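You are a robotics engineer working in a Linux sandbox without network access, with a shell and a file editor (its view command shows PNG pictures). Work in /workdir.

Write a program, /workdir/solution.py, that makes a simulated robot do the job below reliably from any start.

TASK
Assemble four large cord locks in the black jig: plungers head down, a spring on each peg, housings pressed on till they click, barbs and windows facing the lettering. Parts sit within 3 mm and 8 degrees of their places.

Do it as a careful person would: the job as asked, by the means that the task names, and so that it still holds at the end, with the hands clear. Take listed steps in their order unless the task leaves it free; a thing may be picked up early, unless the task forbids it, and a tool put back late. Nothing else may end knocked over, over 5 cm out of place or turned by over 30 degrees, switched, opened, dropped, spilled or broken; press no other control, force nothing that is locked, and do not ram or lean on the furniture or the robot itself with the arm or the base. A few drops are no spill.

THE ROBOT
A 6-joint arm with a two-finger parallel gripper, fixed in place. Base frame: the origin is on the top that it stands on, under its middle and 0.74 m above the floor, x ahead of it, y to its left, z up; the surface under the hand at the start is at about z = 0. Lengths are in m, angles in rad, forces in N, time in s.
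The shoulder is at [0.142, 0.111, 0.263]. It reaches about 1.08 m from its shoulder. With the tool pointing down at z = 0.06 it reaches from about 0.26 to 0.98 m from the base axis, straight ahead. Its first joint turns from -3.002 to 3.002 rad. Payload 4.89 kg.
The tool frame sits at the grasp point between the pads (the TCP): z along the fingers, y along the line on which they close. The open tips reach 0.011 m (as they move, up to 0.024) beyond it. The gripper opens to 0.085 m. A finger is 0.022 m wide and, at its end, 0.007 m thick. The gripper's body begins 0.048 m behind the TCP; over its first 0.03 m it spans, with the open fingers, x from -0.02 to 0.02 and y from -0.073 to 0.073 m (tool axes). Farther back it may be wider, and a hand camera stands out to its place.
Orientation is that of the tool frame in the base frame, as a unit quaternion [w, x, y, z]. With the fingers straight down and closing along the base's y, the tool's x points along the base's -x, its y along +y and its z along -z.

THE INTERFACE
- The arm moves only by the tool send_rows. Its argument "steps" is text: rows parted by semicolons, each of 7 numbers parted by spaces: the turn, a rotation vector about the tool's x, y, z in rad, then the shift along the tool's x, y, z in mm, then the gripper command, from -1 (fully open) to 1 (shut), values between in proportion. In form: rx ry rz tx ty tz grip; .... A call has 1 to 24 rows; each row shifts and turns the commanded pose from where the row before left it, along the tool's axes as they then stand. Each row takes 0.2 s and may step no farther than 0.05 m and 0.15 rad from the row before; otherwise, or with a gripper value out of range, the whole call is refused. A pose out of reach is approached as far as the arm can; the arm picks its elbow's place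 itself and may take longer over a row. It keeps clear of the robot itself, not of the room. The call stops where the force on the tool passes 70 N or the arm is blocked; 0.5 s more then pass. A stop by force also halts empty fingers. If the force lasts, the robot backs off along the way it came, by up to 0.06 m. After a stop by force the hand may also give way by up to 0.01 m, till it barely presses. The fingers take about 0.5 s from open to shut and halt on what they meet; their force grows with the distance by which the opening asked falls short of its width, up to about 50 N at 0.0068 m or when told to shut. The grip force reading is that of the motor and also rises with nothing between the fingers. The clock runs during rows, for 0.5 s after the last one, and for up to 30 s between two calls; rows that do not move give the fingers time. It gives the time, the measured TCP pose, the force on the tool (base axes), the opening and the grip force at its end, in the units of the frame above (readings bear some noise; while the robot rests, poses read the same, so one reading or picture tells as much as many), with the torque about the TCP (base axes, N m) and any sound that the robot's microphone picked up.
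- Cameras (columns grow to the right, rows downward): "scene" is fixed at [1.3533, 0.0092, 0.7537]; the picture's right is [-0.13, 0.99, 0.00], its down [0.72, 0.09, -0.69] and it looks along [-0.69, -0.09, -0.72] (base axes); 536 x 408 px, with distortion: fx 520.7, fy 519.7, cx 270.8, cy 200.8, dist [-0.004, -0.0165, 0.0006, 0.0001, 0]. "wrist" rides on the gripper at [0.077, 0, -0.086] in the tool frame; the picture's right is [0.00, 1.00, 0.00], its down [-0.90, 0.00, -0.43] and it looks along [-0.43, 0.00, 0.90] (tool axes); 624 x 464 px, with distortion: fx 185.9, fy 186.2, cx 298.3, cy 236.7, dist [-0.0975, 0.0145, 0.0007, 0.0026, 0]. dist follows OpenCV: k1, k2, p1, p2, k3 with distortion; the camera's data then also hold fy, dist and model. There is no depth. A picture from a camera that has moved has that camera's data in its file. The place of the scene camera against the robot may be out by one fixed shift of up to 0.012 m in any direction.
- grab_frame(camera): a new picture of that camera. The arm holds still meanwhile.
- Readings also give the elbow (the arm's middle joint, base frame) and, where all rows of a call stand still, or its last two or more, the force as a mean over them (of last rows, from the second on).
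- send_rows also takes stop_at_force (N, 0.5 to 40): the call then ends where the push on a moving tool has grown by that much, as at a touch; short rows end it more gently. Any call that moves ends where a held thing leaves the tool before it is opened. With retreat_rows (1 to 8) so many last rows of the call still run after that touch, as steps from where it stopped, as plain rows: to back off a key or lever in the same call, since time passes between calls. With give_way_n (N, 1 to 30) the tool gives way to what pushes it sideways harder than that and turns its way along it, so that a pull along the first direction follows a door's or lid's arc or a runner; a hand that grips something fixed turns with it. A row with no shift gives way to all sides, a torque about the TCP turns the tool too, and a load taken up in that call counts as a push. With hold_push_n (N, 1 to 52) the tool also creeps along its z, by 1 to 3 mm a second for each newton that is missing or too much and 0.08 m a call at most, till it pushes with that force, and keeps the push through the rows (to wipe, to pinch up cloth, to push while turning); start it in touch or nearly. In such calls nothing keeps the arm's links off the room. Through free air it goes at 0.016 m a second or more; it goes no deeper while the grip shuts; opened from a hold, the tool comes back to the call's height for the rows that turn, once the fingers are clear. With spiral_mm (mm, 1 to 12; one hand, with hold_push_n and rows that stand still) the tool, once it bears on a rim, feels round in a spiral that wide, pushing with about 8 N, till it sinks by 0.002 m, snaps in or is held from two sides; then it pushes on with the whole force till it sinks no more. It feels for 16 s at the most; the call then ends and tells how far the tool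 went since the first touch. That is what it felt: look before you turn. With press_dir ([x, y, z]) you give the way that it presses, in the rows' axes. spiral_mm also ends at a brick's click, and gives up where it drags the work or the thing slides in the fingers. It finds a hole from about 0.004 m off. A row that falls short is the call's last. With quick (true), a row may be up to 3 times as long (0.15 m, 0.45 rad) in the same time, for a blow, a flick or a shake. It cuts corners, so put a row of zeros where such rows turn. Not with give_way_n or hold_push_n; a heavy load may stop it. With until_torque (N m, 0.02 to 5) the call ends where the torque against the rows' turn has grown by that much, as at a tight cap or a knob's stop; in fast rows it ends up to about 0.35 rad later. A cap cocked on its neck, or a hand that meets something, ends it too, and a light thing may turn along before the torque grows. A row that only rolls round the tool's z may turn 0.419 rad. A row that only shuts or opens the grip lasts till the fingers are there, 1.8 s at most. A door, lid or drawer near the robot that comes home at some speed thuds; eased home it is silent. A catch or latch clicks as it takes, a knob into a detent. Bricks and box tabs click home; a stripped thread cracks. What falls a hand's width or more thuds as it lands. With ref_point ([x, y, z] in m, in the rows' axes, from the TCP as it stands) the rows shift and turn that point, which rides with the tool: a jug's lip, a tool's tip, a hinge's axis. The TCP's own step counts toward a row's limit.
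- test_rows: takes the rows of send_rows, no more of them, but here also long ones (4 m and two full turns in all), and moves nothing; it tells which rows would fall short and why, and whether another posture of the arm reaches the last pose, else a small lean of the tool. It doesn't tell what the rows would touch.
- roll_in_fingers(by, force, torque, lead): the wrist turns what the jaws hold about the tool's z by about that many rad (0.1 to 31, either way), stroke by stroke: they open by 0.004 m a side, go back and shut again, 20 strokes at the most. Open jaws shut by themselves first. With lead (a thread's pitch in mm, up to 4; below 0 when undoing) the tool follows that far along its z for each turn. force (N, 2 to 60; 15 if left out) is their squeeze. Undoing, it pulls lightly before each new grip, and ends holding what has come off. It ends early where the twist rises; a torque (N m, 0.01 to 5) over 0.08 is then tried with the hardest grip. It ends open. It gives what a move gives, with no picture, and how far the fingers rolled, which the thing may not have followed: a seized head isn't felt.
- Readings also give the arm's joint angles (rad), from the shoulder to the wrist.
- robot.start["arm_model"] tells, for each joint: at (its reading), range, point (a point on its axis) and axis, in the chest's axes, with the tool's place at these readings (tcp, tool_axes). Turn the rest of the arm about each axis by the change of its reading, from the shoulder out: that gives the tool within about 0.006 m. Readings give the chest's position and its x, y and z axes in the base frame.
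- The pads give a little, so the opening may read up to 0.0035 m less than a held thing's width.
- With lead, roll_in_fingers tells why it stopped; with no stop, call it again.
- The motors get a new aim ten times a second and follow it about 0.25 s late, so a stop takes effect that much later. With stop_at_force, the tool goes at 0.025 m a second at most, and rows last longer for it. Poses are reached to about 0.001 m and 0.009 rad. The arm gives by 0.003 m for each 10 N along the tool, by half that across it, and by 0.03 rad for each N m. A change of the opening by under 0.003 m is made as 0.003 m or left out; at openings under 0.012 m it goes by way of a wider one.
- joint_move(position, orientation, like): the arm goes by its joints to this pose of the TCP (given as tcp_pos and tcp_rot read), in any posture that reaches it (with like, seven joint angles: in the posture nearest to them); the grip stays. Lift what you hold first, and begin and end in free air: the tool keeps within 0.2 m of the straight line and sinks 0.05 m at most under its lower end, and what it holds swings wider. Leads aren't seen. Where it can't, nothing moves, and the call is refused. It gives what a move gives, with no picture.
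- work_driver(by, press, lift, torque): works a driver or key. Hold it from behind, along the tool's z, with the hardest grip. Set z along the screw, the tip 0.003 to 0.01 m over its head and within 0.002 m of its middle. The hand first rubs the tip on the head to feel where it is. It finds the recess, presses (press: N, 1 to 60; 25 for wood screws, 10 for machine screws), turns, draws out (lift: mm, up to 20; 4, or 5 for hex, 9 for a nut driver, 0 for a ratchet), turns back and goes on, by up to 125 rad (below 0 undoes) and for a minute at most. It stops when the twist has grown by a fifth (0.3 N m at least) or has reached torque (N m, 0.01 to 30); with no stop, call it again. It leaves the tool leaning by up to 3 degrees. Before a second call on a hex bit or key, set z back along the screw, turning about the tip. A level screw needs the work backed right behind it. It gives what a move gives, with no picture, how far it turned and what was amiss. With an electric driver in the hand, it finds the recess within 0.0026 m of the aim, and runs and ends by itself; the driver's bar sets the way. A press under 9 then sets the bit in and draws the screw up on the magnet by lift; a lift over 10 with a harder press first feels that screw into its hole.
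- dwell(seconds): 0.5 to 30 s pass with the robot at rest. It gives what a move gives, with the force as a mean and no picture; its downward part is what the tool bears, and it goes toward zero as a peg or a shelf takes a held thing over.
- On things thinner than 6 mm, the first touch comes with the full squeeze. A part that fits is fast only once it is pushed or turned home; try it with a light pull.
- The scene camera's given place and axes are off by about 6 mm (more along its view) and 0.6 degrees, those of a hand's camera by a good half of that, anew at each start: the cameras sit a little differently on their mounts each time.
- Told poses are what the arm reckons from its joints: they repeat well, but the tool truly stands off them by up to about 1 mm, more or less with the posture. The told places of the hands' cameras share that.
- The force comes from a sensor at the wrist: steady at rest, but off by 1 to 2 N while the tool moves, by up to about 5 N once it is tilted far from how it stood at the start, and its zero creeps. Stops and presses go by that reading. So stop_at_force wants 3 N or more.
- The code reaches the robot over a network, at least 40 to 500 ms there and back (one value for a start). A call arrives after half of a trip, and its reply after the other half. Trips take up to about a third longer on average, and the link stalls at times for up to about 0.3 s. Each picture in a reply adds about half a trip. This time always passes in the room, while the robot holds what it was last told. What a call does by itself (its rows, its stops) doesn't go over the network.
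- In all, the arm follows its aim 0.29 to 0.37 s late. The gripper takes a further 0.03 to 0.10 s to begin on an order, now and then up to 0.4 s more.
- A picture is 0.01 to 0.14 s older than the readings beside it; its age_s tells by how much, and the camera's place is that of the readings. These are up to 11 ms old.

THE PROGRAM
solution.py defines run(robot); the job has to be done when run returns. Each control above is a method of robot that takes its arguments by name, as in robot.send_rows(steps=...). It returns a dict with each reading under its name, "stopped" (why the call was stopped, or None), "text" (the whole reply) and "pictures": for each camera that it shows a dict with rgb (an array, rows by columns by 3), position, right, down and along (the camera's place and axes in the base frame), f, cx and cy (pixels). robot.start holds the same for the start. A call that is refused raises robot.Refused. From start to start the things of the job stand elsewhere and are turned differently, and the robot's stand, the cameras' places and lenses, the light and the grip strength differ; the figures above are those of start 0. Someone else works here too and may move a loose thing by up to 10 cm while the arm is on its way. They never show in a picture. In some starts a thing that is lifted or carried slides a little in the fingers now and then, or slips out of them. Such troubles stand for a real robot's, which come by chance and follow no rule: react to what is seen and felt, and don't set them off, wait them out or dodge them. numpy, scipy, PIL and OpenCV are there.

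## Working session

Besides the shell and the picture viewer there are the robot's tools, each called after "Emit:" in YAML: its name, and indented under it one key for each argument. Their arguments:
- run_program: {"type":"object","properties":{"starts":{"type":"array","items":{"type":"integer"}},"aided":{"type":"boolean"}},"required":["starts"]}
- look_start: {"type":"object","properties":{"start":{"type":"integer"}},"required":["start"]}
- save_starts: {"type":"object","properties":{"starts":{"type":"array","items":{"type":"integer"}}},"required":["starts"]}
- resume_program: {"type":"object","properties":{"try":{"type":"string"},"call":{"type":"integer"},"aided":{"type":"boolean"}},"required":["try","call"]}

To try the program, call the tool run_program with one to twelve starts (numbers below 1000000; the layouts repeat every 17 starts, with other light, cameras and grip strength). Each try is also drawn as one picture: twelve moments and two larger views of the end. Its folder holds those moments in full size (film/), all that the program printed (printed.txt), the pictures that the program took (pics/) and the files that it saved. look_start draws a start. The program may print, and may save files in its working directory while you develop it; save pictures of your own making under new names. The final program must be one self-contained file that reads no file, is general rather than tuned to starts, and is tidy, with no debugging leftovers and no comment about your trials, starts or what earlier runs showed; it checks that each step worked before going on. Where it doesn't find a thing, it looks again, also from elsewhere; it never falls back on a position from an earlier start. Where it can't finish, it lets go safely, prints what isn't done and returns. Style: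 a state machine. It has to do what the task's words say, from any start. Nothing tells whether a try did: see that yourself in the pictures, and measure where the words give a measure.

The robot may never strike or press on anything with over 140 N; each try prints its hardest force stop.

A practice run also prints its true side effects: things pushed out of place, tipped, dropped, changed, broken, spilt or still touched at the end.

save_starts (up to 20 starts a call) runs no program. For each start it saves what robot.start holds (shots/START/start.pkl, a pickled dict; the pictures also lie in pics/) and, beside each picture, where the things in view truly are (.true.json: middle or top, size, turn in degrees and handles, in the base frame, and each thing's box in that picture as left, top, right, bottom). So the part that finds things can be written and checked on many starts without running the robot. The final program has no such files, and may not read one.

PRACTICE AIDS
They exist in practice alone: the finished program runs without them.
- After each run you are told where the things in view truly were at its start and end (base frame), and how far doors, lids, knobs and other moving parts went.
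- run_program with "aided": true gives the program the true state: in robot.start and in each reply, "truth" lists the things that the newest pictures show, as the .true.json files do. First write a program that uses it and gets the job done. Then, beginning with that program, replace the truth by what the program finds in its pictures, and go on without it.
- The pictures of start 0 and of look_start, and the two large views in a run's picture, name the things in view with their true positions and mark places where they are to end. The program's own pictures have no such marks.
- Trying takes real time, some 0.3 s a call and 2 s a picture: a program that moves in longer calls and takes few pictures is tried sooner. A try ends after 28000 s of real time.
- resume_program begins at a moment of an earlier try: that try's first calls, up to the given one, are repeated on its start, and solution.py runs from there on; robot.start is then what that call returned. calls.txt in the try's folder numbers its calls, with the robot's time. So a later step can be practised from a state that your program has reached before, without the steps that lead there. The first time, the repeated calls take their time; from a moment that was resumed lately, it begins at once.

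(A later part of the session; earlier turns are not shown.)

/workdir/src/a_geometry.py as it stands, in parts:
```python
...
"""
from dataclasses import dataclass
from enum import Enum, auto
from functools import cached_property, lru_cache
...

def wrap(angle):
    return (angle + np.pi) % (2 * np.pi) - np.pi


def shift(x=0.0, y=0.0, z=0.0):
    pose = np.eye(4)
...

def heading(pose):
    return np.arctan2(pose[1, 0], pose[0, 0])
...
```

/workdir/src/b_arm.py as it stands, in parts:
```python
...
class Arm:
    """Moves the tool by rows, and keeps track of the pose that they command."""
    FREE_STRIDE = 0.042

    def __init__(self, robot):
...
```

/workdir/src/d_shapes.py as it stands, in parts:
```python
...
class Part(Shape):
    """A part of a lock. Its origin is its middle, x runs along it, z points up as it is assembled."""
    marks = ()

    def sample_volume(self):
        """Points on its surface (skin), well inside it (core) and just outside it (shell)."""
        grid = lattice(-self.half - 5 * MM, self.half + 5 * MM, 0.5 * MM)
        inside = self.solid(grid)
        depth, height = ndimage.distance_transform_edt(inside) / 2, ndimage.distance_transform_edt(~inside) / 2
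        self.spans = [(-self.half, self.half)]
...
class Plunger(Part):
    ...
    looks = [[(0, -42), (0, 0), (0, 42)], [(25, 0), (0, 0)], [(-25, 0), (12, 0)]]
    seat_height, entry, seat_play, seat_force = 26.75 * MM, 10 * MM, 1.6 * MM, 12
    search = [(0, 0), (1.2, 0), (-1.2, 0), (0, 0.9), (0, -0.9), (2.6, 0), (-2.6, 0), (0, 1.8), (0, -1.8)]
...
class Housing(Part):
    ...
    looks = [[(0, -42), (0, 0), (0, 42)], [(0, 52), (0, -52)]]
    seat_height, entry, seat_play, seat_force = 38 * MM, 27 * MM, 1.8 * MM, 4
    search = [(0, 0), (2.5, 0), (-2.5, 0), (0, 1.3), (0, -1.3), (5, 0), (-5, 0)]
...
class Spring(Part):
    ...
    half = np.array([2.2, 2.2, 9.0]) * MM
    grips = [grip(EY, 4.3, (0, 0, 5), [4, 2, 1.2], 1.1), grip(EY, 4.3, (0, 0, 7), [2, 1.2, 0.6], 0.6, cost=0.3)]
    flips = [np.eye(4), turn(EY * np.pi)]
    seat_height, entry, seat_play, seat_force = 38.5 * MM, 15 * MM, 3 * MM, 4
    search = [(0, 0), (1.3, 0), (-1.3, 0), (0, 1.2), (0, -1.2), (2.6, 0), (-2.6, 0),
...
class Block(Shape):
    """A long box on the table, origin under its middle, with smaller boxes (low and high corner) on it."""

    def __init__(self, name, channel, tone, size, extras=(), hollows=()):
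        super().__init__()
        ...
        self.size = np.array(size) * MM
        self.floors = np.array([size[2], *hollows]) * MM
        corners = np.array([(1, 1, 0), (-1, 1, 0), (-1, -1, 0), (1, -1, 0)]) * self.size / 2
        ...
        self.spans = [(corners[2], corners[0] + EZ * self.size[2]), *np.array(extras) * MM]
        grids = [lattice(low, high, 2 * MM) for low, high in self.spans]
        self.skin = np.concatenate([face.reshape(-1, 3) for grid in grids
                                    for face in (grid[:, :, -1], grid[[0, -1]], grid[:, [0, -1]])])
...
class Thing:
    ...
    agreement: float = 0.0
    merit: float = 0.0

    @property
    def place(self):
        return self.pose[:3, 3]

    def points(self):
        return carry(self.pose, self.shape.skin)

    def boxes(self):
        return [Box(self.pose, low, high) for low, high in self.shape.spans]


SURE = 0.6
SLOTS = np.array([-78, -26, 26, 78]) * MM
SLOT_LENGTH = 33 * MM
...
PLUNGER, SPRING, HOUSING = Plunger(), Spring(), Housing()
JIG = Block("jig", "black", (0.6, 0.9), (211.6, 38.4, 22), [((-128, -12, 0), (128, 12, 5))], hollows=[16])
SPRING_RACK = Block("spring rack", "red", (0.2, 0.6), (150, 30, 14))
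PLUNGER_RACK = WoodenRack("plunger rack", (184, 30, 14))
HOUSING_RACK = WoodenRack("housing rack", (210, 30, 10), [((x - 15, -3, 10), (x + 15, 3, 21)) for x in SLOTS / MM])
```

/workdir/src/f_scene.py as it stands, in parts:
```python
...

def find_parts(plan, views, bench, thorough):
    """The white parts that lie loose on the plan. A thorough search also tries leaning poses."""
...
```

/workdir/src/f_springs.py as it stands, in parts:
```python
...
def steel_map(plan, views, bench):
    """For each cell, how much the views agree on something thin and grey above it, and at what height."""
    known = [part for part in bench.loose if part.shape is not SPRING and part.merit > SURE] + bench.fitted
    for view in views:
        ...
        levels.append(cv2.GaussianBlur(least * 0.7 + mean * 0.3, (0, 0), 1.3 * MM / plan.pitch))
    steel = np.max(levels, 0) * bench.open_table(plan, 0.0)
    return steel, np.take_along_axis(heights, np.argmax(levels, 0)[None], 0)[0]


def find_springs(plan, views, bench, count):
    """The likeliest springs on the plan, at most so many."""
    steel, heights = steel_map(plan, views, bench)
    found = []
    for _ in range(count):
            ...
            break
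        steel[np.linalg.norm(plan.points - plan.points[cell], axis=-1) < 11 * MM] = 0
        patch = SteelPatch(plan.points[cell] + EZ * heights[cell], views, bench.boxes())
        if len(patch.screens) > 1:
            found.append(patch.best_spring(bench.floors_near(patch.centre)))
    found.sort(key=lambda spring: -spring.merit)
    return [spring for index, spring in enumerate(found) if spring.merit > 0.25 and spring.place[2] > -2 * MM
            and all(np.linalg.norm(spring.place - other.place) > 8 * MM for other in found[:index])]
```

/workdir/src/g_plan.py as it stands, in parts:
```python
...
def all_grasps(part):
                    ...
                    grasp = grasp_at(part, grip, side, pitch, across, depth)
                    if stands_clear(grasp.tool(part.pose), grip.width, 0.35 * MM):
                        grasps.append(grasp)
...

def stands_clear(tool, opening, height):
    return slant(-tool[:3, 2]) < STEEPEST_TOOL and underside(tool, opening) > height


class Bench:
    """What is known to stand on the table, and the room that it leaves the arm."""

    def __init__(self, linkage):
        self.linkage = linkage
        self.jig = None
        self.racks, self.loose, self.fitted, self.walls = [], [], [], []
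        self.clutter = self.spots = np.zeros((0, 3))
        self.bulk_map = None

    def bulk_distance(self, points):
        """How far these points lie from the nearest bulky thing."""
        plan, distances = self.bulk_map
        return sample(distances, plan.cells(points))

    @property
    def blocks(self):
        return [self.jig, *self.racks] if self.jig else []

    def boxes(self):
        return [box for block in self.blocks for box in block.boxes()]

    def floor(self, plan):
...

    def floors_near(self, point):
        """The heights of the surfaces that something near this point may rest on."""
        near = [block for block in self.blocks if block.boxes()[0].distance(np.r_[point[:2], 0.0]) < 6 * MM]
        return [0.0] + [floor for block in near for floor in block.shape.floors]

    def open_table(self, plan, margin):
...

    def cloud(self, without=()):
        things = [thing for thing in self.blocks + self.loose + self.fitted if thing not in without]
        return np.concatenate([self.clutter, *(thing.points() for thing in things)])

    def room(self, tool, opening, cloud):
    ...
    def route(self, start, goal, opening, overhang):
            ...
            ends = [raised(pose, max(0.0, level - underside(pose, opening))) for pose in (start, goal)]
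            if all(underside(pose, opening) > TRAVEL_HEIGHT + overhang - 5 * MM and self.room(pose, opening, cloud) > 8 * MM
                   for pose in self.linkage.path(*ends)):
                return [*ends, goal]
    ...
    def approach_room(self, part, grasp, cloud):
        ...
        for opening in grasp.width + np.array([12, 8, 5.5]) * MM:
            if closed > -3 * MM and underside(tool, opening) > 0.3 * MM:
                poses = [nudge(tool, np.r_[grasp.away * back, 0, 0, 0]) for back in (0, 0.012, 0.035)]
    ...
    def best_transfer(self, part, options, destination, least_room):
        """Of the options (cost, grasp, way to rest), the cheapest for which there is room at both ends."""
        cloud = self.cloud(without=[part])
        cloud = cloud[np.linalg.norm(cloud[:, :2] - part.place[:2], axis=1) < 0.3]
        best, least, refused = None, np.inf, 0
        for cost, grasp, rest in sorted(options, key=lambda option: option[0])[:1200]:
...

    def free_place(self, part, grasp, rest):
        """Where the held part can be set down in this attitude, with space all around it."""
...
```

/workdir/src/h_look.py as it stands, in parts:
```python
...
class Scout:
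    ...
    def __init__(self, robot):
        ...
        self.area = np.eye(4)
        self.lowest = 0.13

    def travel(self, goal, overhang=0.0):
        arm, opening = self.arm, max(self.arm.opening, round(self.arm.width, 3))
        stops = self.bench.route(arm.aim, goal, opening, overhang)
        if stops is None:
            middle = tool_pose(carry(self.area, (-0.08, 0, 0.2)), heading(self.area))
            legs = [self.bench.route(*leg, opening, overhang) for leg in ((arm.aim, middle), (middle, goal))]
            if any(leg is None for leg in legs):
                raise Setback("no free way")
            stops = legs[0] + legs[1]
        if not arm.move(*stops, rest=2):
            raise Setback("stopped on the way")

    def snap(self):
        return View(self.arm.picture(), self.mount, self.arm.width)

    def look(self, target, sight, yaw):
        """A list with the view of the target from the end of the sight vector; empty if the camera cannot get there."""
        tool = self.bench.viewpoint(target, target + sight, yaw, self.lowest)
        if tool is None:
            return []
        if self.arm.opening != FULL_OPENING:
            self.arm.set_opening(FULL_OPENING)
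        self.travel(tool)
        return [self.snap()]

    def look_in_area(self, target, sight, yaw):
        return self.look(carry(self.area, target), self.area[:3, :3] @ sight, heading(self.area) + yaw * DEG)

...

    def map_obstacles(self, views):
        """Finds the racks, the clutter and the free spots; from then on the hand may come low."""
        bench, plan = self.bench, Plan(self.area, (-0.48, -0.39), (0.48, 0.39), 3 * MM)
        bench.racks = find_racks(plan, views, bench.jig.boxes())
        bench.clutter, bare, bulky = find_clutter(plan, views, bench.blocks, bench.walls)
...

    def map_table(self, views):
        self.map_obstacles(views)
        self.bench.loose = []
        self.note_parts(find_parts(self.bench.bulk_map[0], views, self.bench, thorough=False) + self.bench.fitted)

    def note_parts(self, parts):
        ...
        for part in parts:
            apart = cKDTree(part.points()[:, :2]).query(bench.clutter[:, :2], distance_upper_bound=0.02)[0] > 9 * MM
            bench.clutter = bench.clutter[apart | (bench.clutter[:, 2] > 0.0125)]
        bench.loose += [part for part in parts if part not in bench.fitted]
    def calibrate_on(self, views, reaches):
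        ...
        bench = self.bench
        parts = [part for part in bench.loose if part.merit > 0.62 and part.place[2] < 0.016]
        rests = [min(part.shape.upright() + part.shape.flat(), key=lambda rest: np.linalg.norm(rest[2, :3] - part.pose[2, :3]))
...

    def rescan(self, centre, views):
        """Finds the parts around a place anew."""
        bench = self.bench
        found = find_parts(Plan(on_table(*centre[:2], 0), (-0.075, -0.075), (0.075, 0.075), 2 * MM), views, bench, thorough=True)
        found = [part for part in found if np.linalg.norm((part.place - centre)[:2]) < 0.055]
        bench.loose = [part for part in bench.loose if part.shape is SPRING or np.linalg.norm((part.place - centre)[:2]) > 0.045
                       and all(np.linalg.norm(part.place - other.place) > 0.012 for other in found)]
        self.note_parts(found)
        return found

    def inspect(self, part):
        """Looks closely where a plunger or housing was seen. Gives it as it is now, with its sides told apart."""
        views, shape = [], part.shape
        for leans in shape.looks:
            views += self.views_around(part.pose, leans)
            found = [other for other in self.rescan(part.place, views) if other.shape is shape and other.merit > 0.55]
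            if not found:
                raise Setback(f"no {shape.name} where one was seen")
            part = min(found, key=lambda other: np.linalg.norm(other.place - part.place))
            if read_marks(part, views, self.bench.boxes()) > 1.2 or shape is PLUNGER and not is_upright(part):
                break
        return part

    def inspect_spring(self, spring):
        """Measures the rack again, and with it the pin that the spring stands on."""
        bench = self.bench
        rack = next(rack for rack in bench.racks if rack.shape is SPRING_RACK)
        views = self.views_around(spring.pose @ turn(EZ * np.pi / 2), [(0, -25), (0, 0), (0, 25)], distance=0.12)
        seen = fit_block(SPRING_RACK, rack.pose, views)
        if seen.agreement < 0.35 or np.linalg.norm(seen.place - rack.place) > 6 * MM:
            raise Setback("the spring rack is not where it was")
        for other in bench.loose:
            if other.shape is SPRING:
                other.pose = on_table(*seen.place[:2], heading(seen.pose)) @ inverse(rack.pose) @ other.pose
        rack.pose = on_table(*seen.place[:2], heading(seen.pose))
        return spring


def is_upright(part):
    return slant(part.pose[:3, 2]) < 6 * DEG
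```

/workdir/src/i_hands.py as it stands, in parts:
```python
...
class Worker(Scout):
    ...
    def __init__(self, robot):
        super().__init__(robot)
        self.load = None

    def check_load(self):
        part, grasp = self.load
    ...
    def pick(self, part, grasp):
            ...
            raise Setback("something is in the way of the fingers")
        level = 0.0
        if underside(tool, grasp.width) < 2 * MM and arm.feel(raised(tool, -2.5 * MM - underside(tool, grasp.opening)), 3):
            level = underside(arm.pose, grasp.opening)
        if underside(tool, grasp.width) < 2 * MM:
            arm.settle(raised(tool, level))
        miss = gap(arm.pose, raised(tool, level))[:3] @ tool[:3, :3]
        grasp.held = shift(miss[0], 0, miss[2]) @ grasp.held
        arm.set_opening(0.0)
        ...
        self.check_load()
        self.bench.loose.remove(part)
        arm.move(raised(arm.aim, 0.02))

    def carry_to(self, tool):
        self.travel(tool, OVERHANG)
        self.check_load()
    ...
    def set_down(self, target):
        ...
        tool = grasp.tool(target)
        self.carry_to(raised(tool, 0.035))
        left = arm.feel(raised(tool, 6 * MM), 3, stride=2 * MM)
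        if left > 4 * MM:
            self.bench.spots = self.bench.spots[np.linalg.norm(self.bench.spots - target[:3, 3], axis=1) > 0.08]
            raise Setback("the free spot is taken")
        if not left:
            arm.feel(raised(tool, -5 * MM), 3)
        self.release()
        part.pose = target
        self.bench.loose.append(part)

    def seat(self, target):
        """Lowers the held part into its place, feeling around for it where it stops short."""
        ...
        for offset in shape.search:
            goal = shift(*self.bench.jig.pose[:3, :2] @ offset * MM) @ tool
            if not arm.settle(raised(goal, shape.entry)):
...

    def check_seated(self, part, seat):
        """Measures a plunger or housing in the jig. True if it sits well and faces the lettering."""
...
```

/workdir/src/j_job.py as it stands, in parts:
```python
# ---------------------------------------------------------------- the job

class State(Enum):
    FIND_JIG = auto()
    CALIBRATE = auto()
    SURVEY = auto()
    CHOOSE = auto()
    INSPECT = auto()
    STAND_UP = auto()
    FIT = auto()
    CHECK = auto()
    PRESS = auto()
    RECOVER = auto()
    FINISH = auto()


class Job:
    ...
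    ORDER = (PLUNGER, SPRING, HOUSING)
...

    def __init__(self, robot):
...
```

```bash
cd /workdir && cp -r src /tmp/src_ctx4
python - <<'EOF'
exec(open('dev/sub.py').read())
sub('src/a_geometry.py',
("from dataclasses import dataclass\n","from dataclasses import dataclass, field\n"),
('''def heading(pose):''','''def apart(first, second):
    """The level distance between places."""
    return np.linalg.norm((first - second)[..., :2], axis=-1)


def heading(pose):'''),
('''def wrap(angle):
    return (angle + np.pi) % (2 * np.pi) - np.pi


''',''))
sub('src/b_arm.py',
("    FREE_STRIDE = 0.042\n","    FREE_STRIDE, LOADED_STRIDE = 0.042, 0.016\n"))
sub('src/d_shapes.py',
('''    """A part of a lock. Its origin is its middle, x runs along it, z points up as it is assembled."""
    marks = ()
''','''    """A part of a lock. Its origin is its middle, x runs along it, z points up as it is assembled.

    Marks tell its flips apart, while its twins are poses that make no difference. Looks are sets of directions
    to see it from. It is lowered from entry above its seat, at the offsets of search, till it stops within seat_play.
    """
    marks = ()
    twins = seat_turns = [np.eye(4)]
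'''),
("26.75 * MM, 10 * MM, 1.6 * MM, 12","26.75 * MM, 10 * MM, 3 * MM, 12"),
("38 * MM, 27 * MM, 1.8 * MM, 4","38 * MM, 27 * MM, 5 * MM, 4"),
("38.5 * MM, 15 * MM, 3 * MM, 4","38.5 * MM, 15 * MM, 5 * MM, 4"),
('''0.6, cost=0.3)]
    flips = [np.eye(4), turn(EY * np.pi)]
''','''0.6, cost=0.3),
             grip(EZ, 18, (0, 0, 0), [1.5, 1.2], 1, cost=1.5)]
    twins = [turn(EZ * yaw * DEG) for yaw in (0, 90, 45, 135)] + [turn(EY * np.pi)]
    seat_turns = [turn(EZ * yaw * DEG) for yaw in (0, 180, 90, 270)]
    looks = [[(0, -27), (0, 0), (0, 27)], [(27, 0), (-27, 0)]]
'''),
('''    """A long box on the table, origin under its middle, with smaller boxes (low and high corner) on it."""

    def __init__(self, name, channel, tone, size, extras=(), hollows=()):''','''    """A long box on the table, origin under its middle.

    Extras are smaller boxes (low and high corner) on it, posts are such boxes too thin to hide anything,
    and ledges are other heights at which a part can rest there.
    """

    def __init__(self, name, channel, tone, size, extras=(), posts=(), ledges=()):'''),
("[size[2], *hollows]","[size[2], *ledges]"),
("for low, high in self.spans]\n        self.skin","for low, high in [*self.spans, *np.array(posts) * MM]]\n        self.skin"),
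('''    merit: float = 0.0

    @property
    def place(self):
        return self.pose[:3, 3]
''','''    merit: float = 0.0
    ground: float = 0.0
    passed_over: bool = False

    @property
    def place(self):
        return self.pose[:3, 3]

    @property
    def upright(self):
        return slant(self.pose[:3, 2]) < 6 * DEG
'''),
("SURE = 0.6\n","LIKELY, SURE = 0.55, 0.7\n"),
("hollows=[16])","ledges=[16, 30])"),
('''(150, 30, 14))''','''(150, 30, 14),
                    posts=[((x - 1, -1, 14), (x + 1, 1, 24)) for x in PINS / MM])'''),
('''for x in SLOTS / MM])
''','''for x in SLOTS / MM])
ORDER = (PLUNGER, SPRING, HOUSING)


@dataclass(eq=False)
class Lock:
    """What has been put together in one slot of the jig. It is doubtful till its top part has been checked."""
    slot: float
    parts: list = field(default_factory=list)
    doubtful: bool = False
    clicked: bool = False
    given_up: bool = False
    vain_presses: int = 0

    @property
    def lacking(self):
        return ORDER[len(self.parts):]
'''))
s=open('src/f_scene.py').read()
i=s.index('def find_parts(')
s=s[:i]+'''def white_map(plan, views, bench):
    """For each cell, how much the views agree on something white above it that is not a checked lock."""
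    floor, boxes = bench.floor(plan), bench.boxes()
    for view in views:
        view.mark_specks(bench.jig.boxes())
    white = np.zeros(plan.shape, np.float32)
    for height in np.array([3, 7, 13, 20]) * MM:
        level = np.nan_to_num(mosaic(views, "speck", plan.at(floor[..., None] + height), boxes)[0])
        white = np.maximum(white, level * bench.open_table(plan, height))
    for part in bench.checked:
        white[plan.footprint(part.points(), 6 * MM)] = 0
    return cv2.GaussianBlur(white, (0, 0), 3.5 * MM / plan.pitch)


def find_parts(plan, views, bench, thorough):
    """The white parts that lie loose on the plan. On the jig, or if thorough, leaning poses are tried as well."""
    white, found = white_map(plan, views, bench), []
    for _ in range(24):
        cell = np.unravel_index(white.argmax(), white.shape)
        if white[cell] < 0.2:
            break
        spot = plan.points[cell]
        white[apart(plan.points, spot) < 14 * MM] = 0
        grounds = bench.floors_near(spot, 0.0)
        patches = [WhitePatch(spot + EZ * (ground + 0.012), ground, views, bench.boxes(), found + bench.checked)
                   for ground in grounds]
        things = [patch.best_part((PLUNGER, HOUSING), False) for patch in patches if patch.views]
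        if (thorough or JIG.size[2] in grounds) and all(thing.merit < 0.8 for thing in things):
            things += [patch.best_part((PLUNGER, HOUSING), True) for patch in patches if patch.views]
        thing = max(things, key=lambda thing: thing.merit, default=None)
        if thing and thing.merit > 0.35:
            found.append(thing)
            white[plan.footprint(thing.points(), 9 * MM)] = 0
    return [thing for thing in found
            if not any(part.shape is thing.shape and apart(part.place, thing.place) < 5 * MM for part in bench.fitted)]


'''
open('src/f_scene.py','w').write(s)
sub('src/f_springs.py',
("part.merit > SURE]","part.merit > LIKELY]"),
("    steel = np.max(levels, 0) * bench.open_table(plan, 0.0)\n","    steel = np.max(levels, 0) * bench.open_table(plan, 0.0)\n    for place in bench.pinned_places():\n        steel[apart(plan.points, place) < 3 * MM] = 0\n"),
('''def find_springs(plan, views, bench, count):
    """The likeliest springs on the plan, at most so many."""
    steel, heights = steel_map(plan, views, bench)
''','''def find_springs(plan, views, bench, count, fixtures=0.0):
    """The likeliest springs that are off their pins, at most so many. Fixtures is a steel map of what to overlook."""
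    steel, heights = steel_map(plan, views, bench)
    steel -= fixtures
'''),
("steel[np.linalg.norm(plan.points - plan.points[cell], axis=-1) < 11 * MM] = 0","steel[apart(plan.points, plan.points[cell]) < 11 * MM] = 0"),
("bench.floors_near(patch.centre)))","bench.floors_near(patch.centre, 6 * MM)))"),
('''            and all(np.linalg.norm(spring.place - other.place) > 8 * MM for other in found[:index])]
''','''            and not bench.on_pin(spring) and all(apart(spring.place, other.place) > 8 * MM for other in found[:index])]


def pin_is_bare(place, views):
    """Whether the views lack the pale column that a spring at this place would raise above its pin."""
    contrasts = []
    for view in views:
        sight = place - view.eye
        if unit(sight)[2] > -0.95 and np.linalg.norm(sight) < 0.36:
            across = np.outer((-5.5, -1, 0, 1, 5.5), unit(np.cross(sight, EZ)))
            white = view.look_up("white", place + (np.linspace(4.5, 8, 5)[:, None, None] * EZ + across) * MM).mean(0)
            contrasts += [white[1:4].mean() - white[[0, 4]].max()] if np.isfinite(white).all() else []
    return bool(contrasts) and np.median(contrasts) < 0.3
'''))
EOF
grep -n "wrap(\|is_upright\|SURE" src/*.py
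```

```text
src/d_shapes.py:309:LIKELY, SURE = 0.55, 0.7
src/h_look.py:146:            if read_marks(part, views, self.bench.boxes()) > 1.2 or shape is PLUNGER and not is_upright(part):
src/h_look.py:165:def is_upright(part):
src/j_job.py:113:        if is_upright(part):
```

```bash
cd /workdir && python - <<'EOF'
exec(open('dev/sub.py').read())
sub('src/f_springs.py',
("    for place in bench.pinned_places():\n        steel[apart(plan.points, place) < 3 * MM] = 0\n",""),
("[part for part in bench.loose if part.shape is not SPRING and part.merit > LIKELY] + bench.fitted",
 "bench.fitted + [part for part in bench.loose if (bench.on_pin(part) if part.shape is SPRING else part.merit > LIKELY)]"))
sub('src/g_plan.py',
("grip.width, 0.35 * MM):","grip.width, part.ground + 0.35 * MM):"),
('''def stands_clear(tool, opening, height):
    return slant(-tool[:3, 2]) < STEEPEST_TOOL and underside(tool, opening) > height
''','''def stands_clear(tool, opening, height):
    return slant(-tool[:3, 2]) < STEEPEST_TOOL and underside(tool, opening) > height


def set_down_options(part, rests):
    """Cost, grasp and index of the rest, for the grasps that can set the part down in one of these attitudes."""
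    options = []
    for grasp, (index, rest) in product(all_grasps(part), enumerate(rests)):
        tool = grasp.tool(rest)
        if stands_clear(tool, grasp.width, -1.3 * MM) and stands_clear(tool, grasp.width + 12 * MM, -1.3 * MM):
            drop = max(0.0, 0.5 - underside(tool, grasp.width) / MM)
            options.append((grasp.cost + 0.25 * drop + 0.5 * slant(-tool[:3, 2]), grasp, index))
    return sorted(options, key=lambda option: option[0])


def onward_grasps(part):
    """The grasps by which a part that rests so is best taken next."""
    if part.upright:
        return straight_grasps(part)
    return [grasp for _, grasp, _ in set_down_options(part, part.shape.upright())[:2]]
'''),
('''        self.racks, self.loose, self.fitted, self.walls = [], [], [], []
        self.clutter = self.spots = np.zeros((0, 3))
''','''        self.locks = [Lock(slot) for slot in SLOTS]
        self.racks, self.loose, self.walls = [], [], []
        self.clutter = self.spots = self.used_spots = np.zeros((0, 3))
'''),
('''    def boxes(self):
        return [box for block in self.blocks for box in block.boxes()]
''','''    @property
    def fitted(self):
        return [part for lock in self.locks for part in lock.parts]

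    @property
    def checked(self):
        return [part for lock in self.locks if not lock.doubtful for part in lock.parts]

    @property
    def spring_rack(self):
        return next((rack for rack in self.racks if rack.shape is SPRING_RACK), None)

    def pins(self):
        """The poses of springs on the rack's pins."""
        rack = self.spring_rack
        return [rack.pose @ on_table(x, 0, np.pi / 2, SPRING_RACK.size[2] + SPRING.half[2]) for x in PINS] if rack else []

    def on_pin(self, spring):
        return any(apart(spring.place, pin[:3, 3]) < 3 * MM for pin in self.pins())

    def seat(self, lock, shape):
        """Where a part belongs: the plunger in the slot, the others over the plunger as it was measured."""
        place = carry(self.jig.pose, (lock.slot, 0, 0)) if shape is PLUNGER else lock.parts[0].place
        return on_table(*place[:2], heading(self.jig.pose), shape.seat_height)

    def lies_on(self, lock, part):
        """Whether a loose part reaches into the space above a lock's slot."""
        space = Box(self.jig.pose @ shift(lock.slot), (-0.026, -0.017, 0.023), (0.026, 0.017, 0.08))
        return space.distance(part.points()).min() < 0

    def boxes(self):
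        return [box for block in self.blocks for box in block.boxes()]
'''),
('''    def floors_near(self, point):
        """The heights of the surfaces that something near this point may rest on."""
        near = [block for block in self.blocks if block.boxes()[0].distance(np.r_[point[:2], 0.0]) < 6 * MM]
        return [0.0] + [floor for block in near for floor in block.shape.floors]
''','''    def floors_near(self, point, margin):
        """The heights of the surfaces that something near this point may rest on."""
        near = [block for block in self.blocks if block.boxes()[0].distance(np.r_[point[:2], 5 * MM]) < margin]
        return [0.0] + [floor for block in near for floor in block.shape.floors]

    def ground_under(self, part):
        lowest = part.points()[:, 2].min()
        return max([0.0] + [floor for floor in self.floors_near(part.place, 2 * MM) if floor < lowest + 2 * MM])
'''),
('''    def cloud(self, without=()):
        things = [thing for thing in self.blocks + self.loose + self.fitted if thing not in without]
        return np.concatenate([self.clutter, *(thing.points() for thing in things)])
''','''    def cloud(self, without=None):
        things = [thing for thing in self.blocks + self.loose + self.fitted if thing is not without]
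        return np.concatenate([self.clutter, *(thing.points() for thing in things)])

    def surroundings(self, part):
        """The points that a hand may meet at a part: neither its ground nor a pin inside it."""
        cloud = self.cloud(without=part)
        cloud = cloud[(apart(cloud, part.place) < 0.3) & (cloud[:, 2] > part.ground + 0.5 * MM)]
        return cloud[part.boxes()[0].distance(cloud) > 0] if part.shape is SPRING and part.upright else cloud
'''),
('''            if all(underside(pose, opening) > TRAVEL_HEIGHT + overhang - 5 * MM and self.room(pose, opening, cloud) > 8 * MM
                   for pose in self.linkage.path(*ends)):''','''            if all(underside(pose, opening) > TRAVEL_HEIGHT + overhang - 5 * MM
                   and self.room(pose, opening, cloud + EZ * overhang) > 8 * MM for pose in self.linkage.path(*ends)):'''),
("underside(tool, opening) > 0.3 * MM:","underside(tool, opening) > part.ground + 0.3 * MM:"),
('''        cloud = self.cloud(without=[part])
        cloud = cloud[np.linalg.norm(cloud[:, :2] - part.place[:2], axis=1) < 0.3]
        best''','''        cloud = self.surroundings(part)
        best'''))
s=open('src/g_plan.py').read()
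i=s.index('    def free_place(')
s=s[:i]+'''    def free_place(self, part, grasp, rest, onward=()):
        """Where the held part can be set down in this attitude, with space all around it and for the onward grasps."""
        cloud = self.cloud(without=part)
        distances = cKDTree(cloud[:, :2]).query(self.spots[:, :2])[0]
        uses = (apart(self.spots[:, None], self.used_spots) < 0.015).sum(1)
        costs = (apart(self.spots, part.place) + 0.5 * apart(self.spots, self.jig.place)
                 + 8 * np.maximum(0.07 - distances, 0) + 0.02 * uses)
        roll = self.linkage.roll(grasp.tool(part.pose))

        def roomy(grasp, target):
            return all(self.room(raised(grasp.tool(target), height), grasp.width + 12 * MM, cloud) > 10 * MM
                       for height in (0, 0.04, 0.09))

        for spot in self.spots[np.argsort(costs)[np.r_[:20, 20:400:10].clip(max=len(costs) - 1)]] if len(costs) else []:
            targets = [on_table(*spot[:2], yaw) @ rest for yaw in np.arange(0, 360, 20) * DEG]
            for target in sorted(targets, key=lambda pose: abs(self.linkage.roll(grasp.tool(pose)) - roll / 2)):
                if roomy(grasp, target) and (not onward or any(roomy(later, target) for later in onward)):
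                    return target
        return None

    def plan_set_down(self, part, rests, least_room):
        """A grasp and a free place that bring the part into one of these attitudes."""
        onward = [onward_grasps(Thing(part.shape, rest)) for rest in rests]
        return self.best_transfer(part, set_down_options(part, rests),
                                  lambda grasp, index: self.free_place(part, grasp, rests[index], onward[index]), least_room)

    def plan_move(self, part):
        """A way to stand the part up on a free spot or, failing that, to lay it there."""
        return (self.plan_set_down(part, part.shape.upright(), 1.5 * MM)
                or self.plan_set_down(part, part.shape.flat(), -1 * MM))

    def plan_fitting(self, part, seat):
        """A grasp and a pose that bring the part to its seat. Only a spring may be fitted by a slanting hand."""
        cloud, pose = self.cloud(without=part), part.pose
        seats = [seat @ seat_turn for seat_turn in part.shape.seat_turns]

        def seat_with_room(grasp, seat):
            tool = grasp.tool(seat)
            roomy = all(self.room(raised(tool, height), opening, cloud) > 0.4 * MM
                        for height, opening in ((0, grasp.width), (0, grasp.opening), (0.05, grasp.opening)))
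            return seat if roomy else None

        for grasps, twin in product([straight_grasps] * part.upright + [all_grasps] * (part.shape is SPRING), part.shape.twins):
            part.pose = pose @ twin
            options = [(grasp.cost + 0.5 * slant(-tool[:3, 2]) + 0.02 * abs(self.linkage.roll(tool)), grasp, seat)
                       for grasp, seat in product(grasps(part), seats) for tool in [grasp.tool(seat)]
                       if slant(-tool[:3, 2]) < STEEPEST_TOOL]
            plan = self.best_transfer(part, options, seat_with_room, 1.5 * MM)
            if plan:
                return plan
        part.pose = pose
        return None


'''
open('src/g_plan.py','w').write(s)

s=open('src/h_look.py').read()
i=s.index('    def rescan(')
s=s[:i]+'''    def rescan(self, centre, views):
        """Finds the white parts around a place anew."""
        bench = self.bench
        found = find_parts(Plan(on_table(*centre[:2], 0), (-0.075, -0.075), (0.075, 0.075), 2 * MM), views, bench, thorough=True)
        found = [part for part in found if apart(part.place, centre) < 0.055]
        bench.loose = [part for part in bench.loose if part.shape is SPRING or apart(part.place, centre) > 0.045
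                       and all(apart(part.place, other.place) > 0.012 for other in found)]
        self.note_parts(found)
        return found

    def inspect(self, part):
        """Looks closely where a part was seen. Gives what is there now, or None."""
        if part.shape is not SPRING:
            seen = self.inspect_white(part)
        else:
            self.bench.loose.remove(part)
            seen = self.inspect_pin(part) if self.bench.on_pin(part) else self.inspect_stray(part)
        if seen:
            seen.ground = self.bench.ground_under(seen)
            if seen.upright:
                seen.pose = on_table(*seen.place[:2], heading(seen.pose), seen.place[2])
        return seen

    def inspect_white(self, part):
        """Adds views till the part is found and its sides are told apart."""
        views, seen = [], None
        for leans in part.shape.looks:
            views += self.views_around(part.pose, leans)
            seen = nearest(self.rescan(part.place, views), part.place, LIKELY)
            if seen:
                part = seen
                if read_marks(seen, views, self.bench.boxes()) > 1.2 or seen.shape is PLUNGER and not seen.upright:
                    break
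        return seen

    def inspect_pin(self, spring):
        """Measures the rack again, and with it the pin that the spring stands on."""
        bench, rack = self.bench, self.bench.spring_rack
        views = self.views_around(spring.pose @ turn(EZ * np.pi / 2), SPRING.looks[0], distance=0.12)
        seen = fit_block(SPRING_RACK, rack.pose, views)
        if seen.agreement < 0.35 or apart(seen.place, rack.place) > 6 * MM:
            raise Setback("the spring rack is not where it was")
        moved = on_table(*seen.place[:2], heading(seen.pose)) @ inverse(rack.pose)
        for thing in [spring, rack, *(part for part in bench.loose if part.shape is SPRING and bench.on_pin(part))]:
            thing.pose = moved @ thing.pose
        if pin_is_bare(spring.place, views):
            return None
        bench.loose.append(spring)
        return spring

    def inspect_stray(self, spring):
        views, plan = [], Plan(on_table(*spring.place[:2], 0), (-0.025, -0.025), (0.025, 0.025), 1 * MM)
        for leans in SPRING.looks:
            views += self.views_around(spring.pose @ turn(EZ * np.pi / 2), leans, distance=0.09)
            seen = nearest(find_springs(plan, views, self.bench, 3), spring.place, 0.42)
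            if seen:
                self.note_parts([seen])
                return seen
        return None


def nearest(parts, place, least_merit):
    """The well-seen part at or close to a place, if there is one."""
    parts = [part for part in parts if part.merit > least_merit and apart(part.place, place) < 0.022]
    return min(parts, key=lambda part: apart(part.place, place), default=None)


'''
open('src/h_look.py','w').write(s)
sub('src/h_look.py',
('''        self.lowest = 0.13

    def travel(self, goal, overhang=0.0):
        arm, opening = self.arm, max(self.arm.opening, round(self.arm.width, 3))
        stops = self.bench.route(arm.aim, goal, opening, overhang)
        if stops is None:
            middle = tool_pose(carry(self.area, (-0.08, 0, 0.2)), heading(self.area))
            legs = [self.bench.route(*leg, opening, overhang) for leg in ((arm.aim, middle), (middle, goal))]
            if any(leg is None for leg in legs):
                raise Setback("no free way")
            stops = legs[0] + legs[1]
        if not arm.move(*stops, rest=2):
            raise Setback("stopped on the way")
''','''        self.lowest = 0.13
        self.fixtures = 0.0

    def way_to(self, goal, overhang=0.0):
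        """Waypoints to the goal, by way of the jig if need be; None if there is no free way."""
        start, opening = self.arm.aim, max(self.arm.opening, round(self.arm.width, 3))
        middle = tool_pose(carry(self.area, (-0.08, 0, 0.2)), heading(self.area))
        for stations in ([start, goal], [start, middle, goal]):
            legs = [self.bench.route(*leg, opening, overhang) for leg in zip(stations, stations[1:])]
            if all(legs):
                return sum(legs, [])
        return None

    def travel(self, goal, overhang=0.0):
        stops = self.way_to(goal, overhang)
        if not stops or not self.arm.move(*stops, rest=2):
            raise Setback("stopped on the way" if stops else "no free way")
'''),
('''        if tool is None:
            return []
        if self.arm.opening != FULL_OPENING:
            self.arm.set_opening(FULL_OPENING)
        self.travel(tool)
        return [self.snap()]
''','''        if self.arm.opening != FULL_OPENING:
            self.arm.set_opening(FULL_OPENING)
        stops = tool is not None and self.way_to(tool)
        if stops and not self.arm.move(*stops, rest=2) and not self.arm.fell_short:
            raise Setback("stopped on the way")
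        return [self.snap()] if stops else []
'''),
('''        bench, plan = self.bench, Plan(self.area, (-0.48, -0.39), (0.48, 0.39), 3 * MM)
''','''        bench, plan = self.bench, self.table_plan(3 * MM)
'''),
('''    def map_obstacles(self, views):''','''    def table_plan(self, pitch):
        return Plan(self.area, (-0.48, -0.39), (0.48, 0.39), pitch)

    def map_obstacles(self, views):'''),
('''    def map_table(self, views):
        self.map_obstacles(views)
        self.bench.loose = []
        self.note_parts(find_parts(self.bench.bulk_map[0], views, self.bench, thorough=False) + self.bench.fitted)
''','''    def map_table(self, views, thorough=False):
        """Finds the obstacles and the loose parts; stray springs are sought only if some are missing."""
        bench = self.bench
        self.map_obstacles(views)
        bench.loose = [Thing(SPRING, pin, merit=0.9) for pin in bench.pins() if not pin_is_bare(pin[:3, 3], views)]
        self.note_parts(find_parts(self.table_plan(3 * MM), views, bench, thorough) + bench.fitted)
        if sum(part.shape is SPRING for part in bench.loose + bench.fitted) < len(SLOTS):
            self.note_parts(find_springs(self.table_plan(2 * MM), views, bench, 8, self.fixtures))

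    def note_fixtures(self, views):
        """Remembers what looks like a spring and is none, such as screws and writing."""
        plan = self.table_plan(2 * MM)
        self.fixtures = cv2.dilate(steel_map(plan, views, self.bench)[0], disc(2))
'''),
("            apart = cKDTree","            clear = cKDTree"),
("bench.clutter[apart |","bench.clutter[clear |"),
("if part.merit > 0.62 and part.place[2] < 0.016]","if part.shape is not SPRING and part.merit > 0.62 and part.place[2] < 0.016]"))

sub('src/i_hands.py',
('''        level = 0.0
        if underside(tool, grasp.width) < 2 * MM and arm.feel(raised(tool, -2.5 * MM - underside(tool, grasp.opening)), 3):
            level = underside(arm.pose, grasp.opening)
        if underside(tool, grasp.width) < 2 * MM:
            arm.settle(raised(tool, level))
        miss = gap(arm.pose, raised(tool, level))[:3] @ tool[:3, :3]
''','''        if underside(tool, grasp.width) < part.ground + 2 * MM:
            if arm.feel(raised(tool, part.ground - 2.5 * MM - underside(tool, grasp.opening)), 3):
                tool = raised(tool, underside(arm.pose, grasp.opening) - part.ground)
            arm.settle(tool)
        miss = gap(arm.pose, tool)[:3] @ tool[:3, :3]
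'''),
('''        self.bench.loose.remove(part)
        arm.move(raised(arm.aim, 0.02))
''','''        self.bench.loose.remove(part)
        arm.stride = arm.LOADED_STRIDE
        arm.move(raised(arm.aim, 0.02))
        self.check_load()
'''),
('''        self.load = None
        arm.back_off(EZ, 0.04)
''','''        self.load, arm.stride = None, arm.FREE_STRIDE
        arm.back_off(EZ, 0.04)
'''),
('''        self.carry_to(raised(tool, 0.035))
        left = arm.feel(raised(tool, 6 * MM), 3, stride=2 * MM)
        if left > 4 * MM:
            self.bench.spots = self.bench.spots[np.linalg.norm(self.bench.spots - target[:3, 3], axis=1) > 0.08]
            raise Setback("the free spot is taken")
        if not left:
            arm.feel(raised(tool, -5 * MM), 3)
        self.release()
''','''        self.bench.used_spots = np.r_[self.bench.used_spots, [target[:3, 3]]]
        self.carry_to(raised(tool, 0.035))
        left = arm.feel(raised(tool, 6 * MM), 3, stride=2 * MM)
        if left > 6 * MM:
            self.bench.spots = self.bench.spots[apart(self.bench.spots, target[:3, 3]) > 0.08]
            raise Setback("the free spot is taken")
        if not left:
            arm.feel(raised(tool, -5 * MM), 3)
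        self.check_load()
        self.release()
'''),
("shift(*self.bench.jig.pose[:3, :2] @ offset * MM)","shift(*target[:3, :2] @ offset * MM)"))
s=open('src/i_hands.py').read()
i=s.index('    def check_seated(')
s=s[:i]+'''    def sits_well(self, part, seat):
        """Whether a part is in its seat. A spring is felt for; the others are measured, and must face the lettering."""
        if part.shape is SPRING:
            excess = self.touch_top(part)
            self.arm.back_off(EZ, 0.03)
            return abs(excess) < 3 * MM
        views, boxes = [], self.bench.jig.boxes()
        for leans in part.shape.looks:
            views += self.views_around(seat, leans)
            seen = fit_pose(part.shape, seat, views, spread_of(2, 2, 8, 8), (4, 3, 2, 1.5, 1, 1), boxes)
            if read_marks(seen, views, boxes) > 1.2 and seen.agreement > 0.4:
                break
        part.pose, miss = seen.pose, gap(seat, seen.pose)
        return seen.agreement > 0.4 and np.linalg.norm(miss[:3]) < 2.2 * MM and np.linalg.norm(miss[3:]) < 6 * DEG

    def touch_top(self, part):
        """Feels down on a part with shut fingers. Gives how much higher than its top they stop."""
        arm, top = self.arm, part.place[2] + part.shape.half[2]
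        tool = tool_pose(np.r_[part.place[:2], top + tip_reach(0)], self.handy_yaw(self.bench.jig.pose))
        arm.set_opening(0.0)
        self.travel(raised(tool, 0.028))
        if not arm.feel(raised(tool, 0.012), 4, stride=4 * MM):
            arm.settle(raised(tool, 8 * MM))
            arm.feel(raised(tool, -4 * MM), 3)
        return underside(arm.pose, 0.0) - top

    def press(self, housing):
        """Presses on a housing, harder and harder, till it clicks."""
        arm, before = self.arm, self.arm.snaps
        if abs(self.touch_top(housing)) < 3 * MM:
            for force in (20, 32, 44, 52, 52):
                if arm.snaps == before:
                    arm.push(force)
        arm.back_off(EZ, 0.04)
        return arm.snaps > before

    def free_hand(self):
        """Gets the hand clear and empty; what it still holds is set down on the table."""
        arm = self.arm
        if self.load and (self.load[0] in self.bench.loose or arm.width < 2 * MM):
            self.release()
        arm.back_off(EZ, max(0.005, TRAVEL_HEIGHT + OVERHANG - underside(arm.aim, arm.opening)))
        if self.load:
            part, grasp = self.load
            rests = sorted(part.shape.upright() + part.shape.flat(), key=lambda rest: slant(-grasp.tool(rest)[:3, 2])
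                           + (not stands_clear(grasp.tool(rest), grasp.width, -2 * MM)))
            target = self.bench.free_place(Thing(part.shape, arm.pose @ grasp.held), grasp, rests[0])
            self.set_down(part.pose if target is None else target)

    def let_go(self):
        """Lowers what the hand holds till it touches, opens, and draws back."""
        if self.load:
            self.arm.feel(raised(self.arm.aim, -underside(self.arm.aim, self.arm.opening)), 3, stride=2 * MM)
            self.release()
        self.arm.back_off(EZ, 0.08)


'''
open('src/i_hands.py','w').write(s)
open('src/j_job.py','w').write('''# ---------------------------------------------------------------- the job

class State(Enum):
    FIND_JIG = auto()
    CALIBRATE = auto()
    SURVEY = auto()
    CHOOSE = auto()
    CLEAR = auto()
    INSPECT = auto()
    STAND_UP = auto()
    FIT = auto()
    CHECK = auto()
    PRESS = auto()
    RECOVER = auto()
    FINISH = auto()


class Job:
    """The state machine. Each state has a method of its name that does its step and gives the next state."""
    MOST_STEPS, MOST_SETBACKS, MOST_VAIN_SURVEYS = 320, 30, 4

    def __init__(self, robot):
        self.worker = Worker(robot)
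        self.arm, self.bench = self.worker.arm, self.worker.bench
        self.troubles = (Setback, robot.Refused)
        self.calibrated = False
        self.lock = self.part = self.plan = None
        self.visits = []
        self.setbacks = self.vain_surveys = 0

    def run(self):
        state = State.FIND_JIG
        for _ in range(self.MOST_STEPS):
            if state is State.FINISH:
                break
            try:
                state = getattr(self, state.name.lower())()
            except self.troubles as trouble:
                print(f"{state.name.lower()}: {trouble}")
                self.setbacks += 1
                state = State.RECOVER if self.setbacks <= self.MOST_SETBACKS else State.FINISH
        self.finish()

    def find_jig(self):
        """Looks for the jig with both cameras, and again with the arm swung to either side."""
        arm = self.arm
        station = raised(arm.aim, max(0.0, 0.31 - arm.aim[2, 3]))
        for swing in np.array([0, 20, -20]) * DEG:
            for camera in ("scene", "wrist"):
                arm.move(turn(EZ * swing) @ station)
                if any(self.worker.spot_jig(guess) for _, guess in jig_candidates(View(arm.picture(camera)))):
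                    return State.CALIBRATE
        print("The jig was not found.")
        return State.FINISH

    def calibrate(self):
        """Maps the table, and measures the jig together with the camera's place on the hand."""
        worker, jig = self.worker, self.bench.jig
        views = worker.overview(wide=False)
        worker.map_obstacles(views)
        close = worker.jig_views()
        worker.calibrate_on(views + close, (10, 8, 6, 4, 3, 2, 1.5))
        for _ in range(2):
            worker.map_table(views)
            worker.calibrate_on(views + close, (3, 2, 1.5, 1, 1))
        worker.note_fixtures(views)
        jig.pose = jig.pose @ shift(slot_offset(jig, close))
        if lettering_contrast(jig, close) < 0:
            jig.pose = jig.pose @ turn(EZ * np.pi)
        self.calibrated = True
        return State.CHOOSE

    def survey(self):
        """Maps the table anew, with close views of doubtful locks. After vain surveys it looks harder."""
        worker = self.worker
        views = worker.overview(wide=self.vain_surveys % 2 == 1)
        for lock in self.bench.locks:
            if lock.doubtful or self.vain_surveys > 1:
                views += worker.views_around(self.bench.seat(lock, PLUNGER), PLUNGER.looks[0])
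        if self.vain_surveys > 2:
            worker.fixtures = 0.0
        worker.map_table(views, thorough=self.vain_surveys > 0)
        return State.CHOOSE

    def promise(self, part):
        return part.merit - 0.15 * sum(apart(part.place, place) < 0.015 for place in self.visits)

    def choose(self):
        """Doubts are settled first. Then come all plungers, then all springs, then all housings."""
        bench = self.bench
        locks = [lock for lock in bench.locks if not lock.clicked and not lock.given_up]
        if not locks:
            return State.FINISH
        lock = self.lock = min(locks, key=lambda lock: (not lock.doubtful, len(lock.parts) % len(ORDER) + bool(lock.lacking)))
        parts = sorted((part for part in bench.loose if not part.passed_over), key=self.promise, reverse=True)
        for self.part in parts:
            if self.promise(self.part) > 0.1 and bench.lies_on(lock, self.part):
                lock.doubtful = True
                return State.CLEAR
        if lock.doubtful:
            return State.CHECK
        if not lock.lacking:
            return State.PRESS
        shape = lock.lacking[0]
        unsure = [part for part in parts if SPRING not in (shape, part.shape) and part.merit < SURE]
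        for self.part in [part for part in parts if part.shape is shape] + unsure:
            return State.INSPECT
        self.vain_surveys += 1
        if self.vain_surveys <= self.MOST_VAIN_SURVEYS:
            return State.SURVEY
        print(f"No further {shape.name} was found that could be taken.")
        lock.given_up = True
        return State.CHOOSE

    def look_at_part(self):
        """Looks closely at the chosen part. What stays unclear there is passed over till the next survey."""
        expected = self.part
        self.visits.append(expected.place)
        self.part = self.worker.inspect(expected)
        if self.part is None and expected.merit > SURE:
            raise Setback(f"the {expected.shape.name} is not where it was seen")
        for part in self.bench.loose:
            if part.merit < SURE and apart(part.place, expected.place) < 0.022:
                part.passed_over = True
        return self.part

    def clear(self):
        """Takes a part that is in the way to a free spot."""
        part = self.look_at_part()
        plan = part and self.bench.plan_move(part)
        if plan:
            self.worker.move_part(part, *plan)
        for other in self.bench.loose:
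            other.passed_over = not plan and (other.passed_over or other is part)
        return State.CHOOSE

    def inspect(self):
        """Looks closely at the chosen part, and plans how to handle it."""
        bench, part = self.bench, self.look_at_part()
        if part is None or part.shape is not self.lock.lacking[0]:
            return State.CHOOSE
        self.plan = bench.plan_fitting(part, bench.seat(self.lock, part.shape))
        if self.plan:
            return State.FIT
        self.plan = bench.plan_move(part)
        if self.plan:
            return State.STAND_UP
        part.passed_over = True
        for self.part in sorted(bench.loose, key=lambda other: apart(other.place, part.place)):
            if apart(self.part.place, part.place) < 0.06 and not self.part.passed_over and not bench.on_pin(self.part):
                return State.CLEAR
        return State.CHOOSE

    def stand_up(self):
        self.worker.move_part(self.part, *self.plan)
        return State.INSPECT

    def fit(self):
        """Puts the part on the lock. Once it has been over its seat it may be there, whatever goes wrong."""
        (grasp, target), lock = self.plan, self.lock
        self.worker.pick(self.part, grasp)
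        snaps = self.arm.snaps
        try:
            self.worker.seat(target)
        finally:
            if apart((self.arm.pose @ grasp.held)[:3, 3], target[:3, 3]) < 0.03:
                lock.parts.append(Thing(self.part.shape, target))
                lock.doubtful = True
                lock.clicked = self.part.shape is HOUSING and self.arm.snaps > snaps
        return State.CHOOSE

    def check(self):
        """Makes sure that the top part of the lock sits in its place, the right way round."""
        lock = self.lock
        if lock.parts and not self.worker.sits_well(lock.parts[-1], self.bench.seat(lock, lock.parts[-1].shape)):
            raise Setback(f"the {lock.parts.pop().shape.name} does not sit as it should")
        lock.doubtful, self.vain_surveys = False, 0
        return State.CHOOSE

    def press(self):
        """Presses the housing home. One that fails to click twice is taken off and put on again."""
        lock = self.lock
        lock.clicked = self.worker.press(lock.parts[-1])
        if not lock.clicked:
            lock.doubtful = True
            lock.vain_presses += 1
            if lock.vain_presses % 2 == 0:
                lock.parts.pop()
            raise Setback("the housing does not click")
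        return State.CHOOSE

    def recover(self):
        self.worker.free_hand()
        return State.SURVEY if self.calibrated else State.FIND_JIG

    def finish(self):
        for step in (self.worker.free_hand, self.worker.let_go):
            try:
                step()
            except self.troubles as trouble:
                print(f"finish: {trouble}")
        for number, lock in enumerate(self.bench.locks, 1):
            if not lock.clicked:
                print(f"Not done: lock {number} lacks {', '.join(shape.name for shape in lock.lacking) or 'the click'}.")


def run(robot):
    Job(robot).run()
''')
sub('src/i_hands.py',
('''    def seat(self, target):''','''    def move_part(self, part, grasp, target):
        self.pick(part, grasp)
        self.set_down(target)

    def seat(self, target):'''))
EOF
```

```text
(no output)
```

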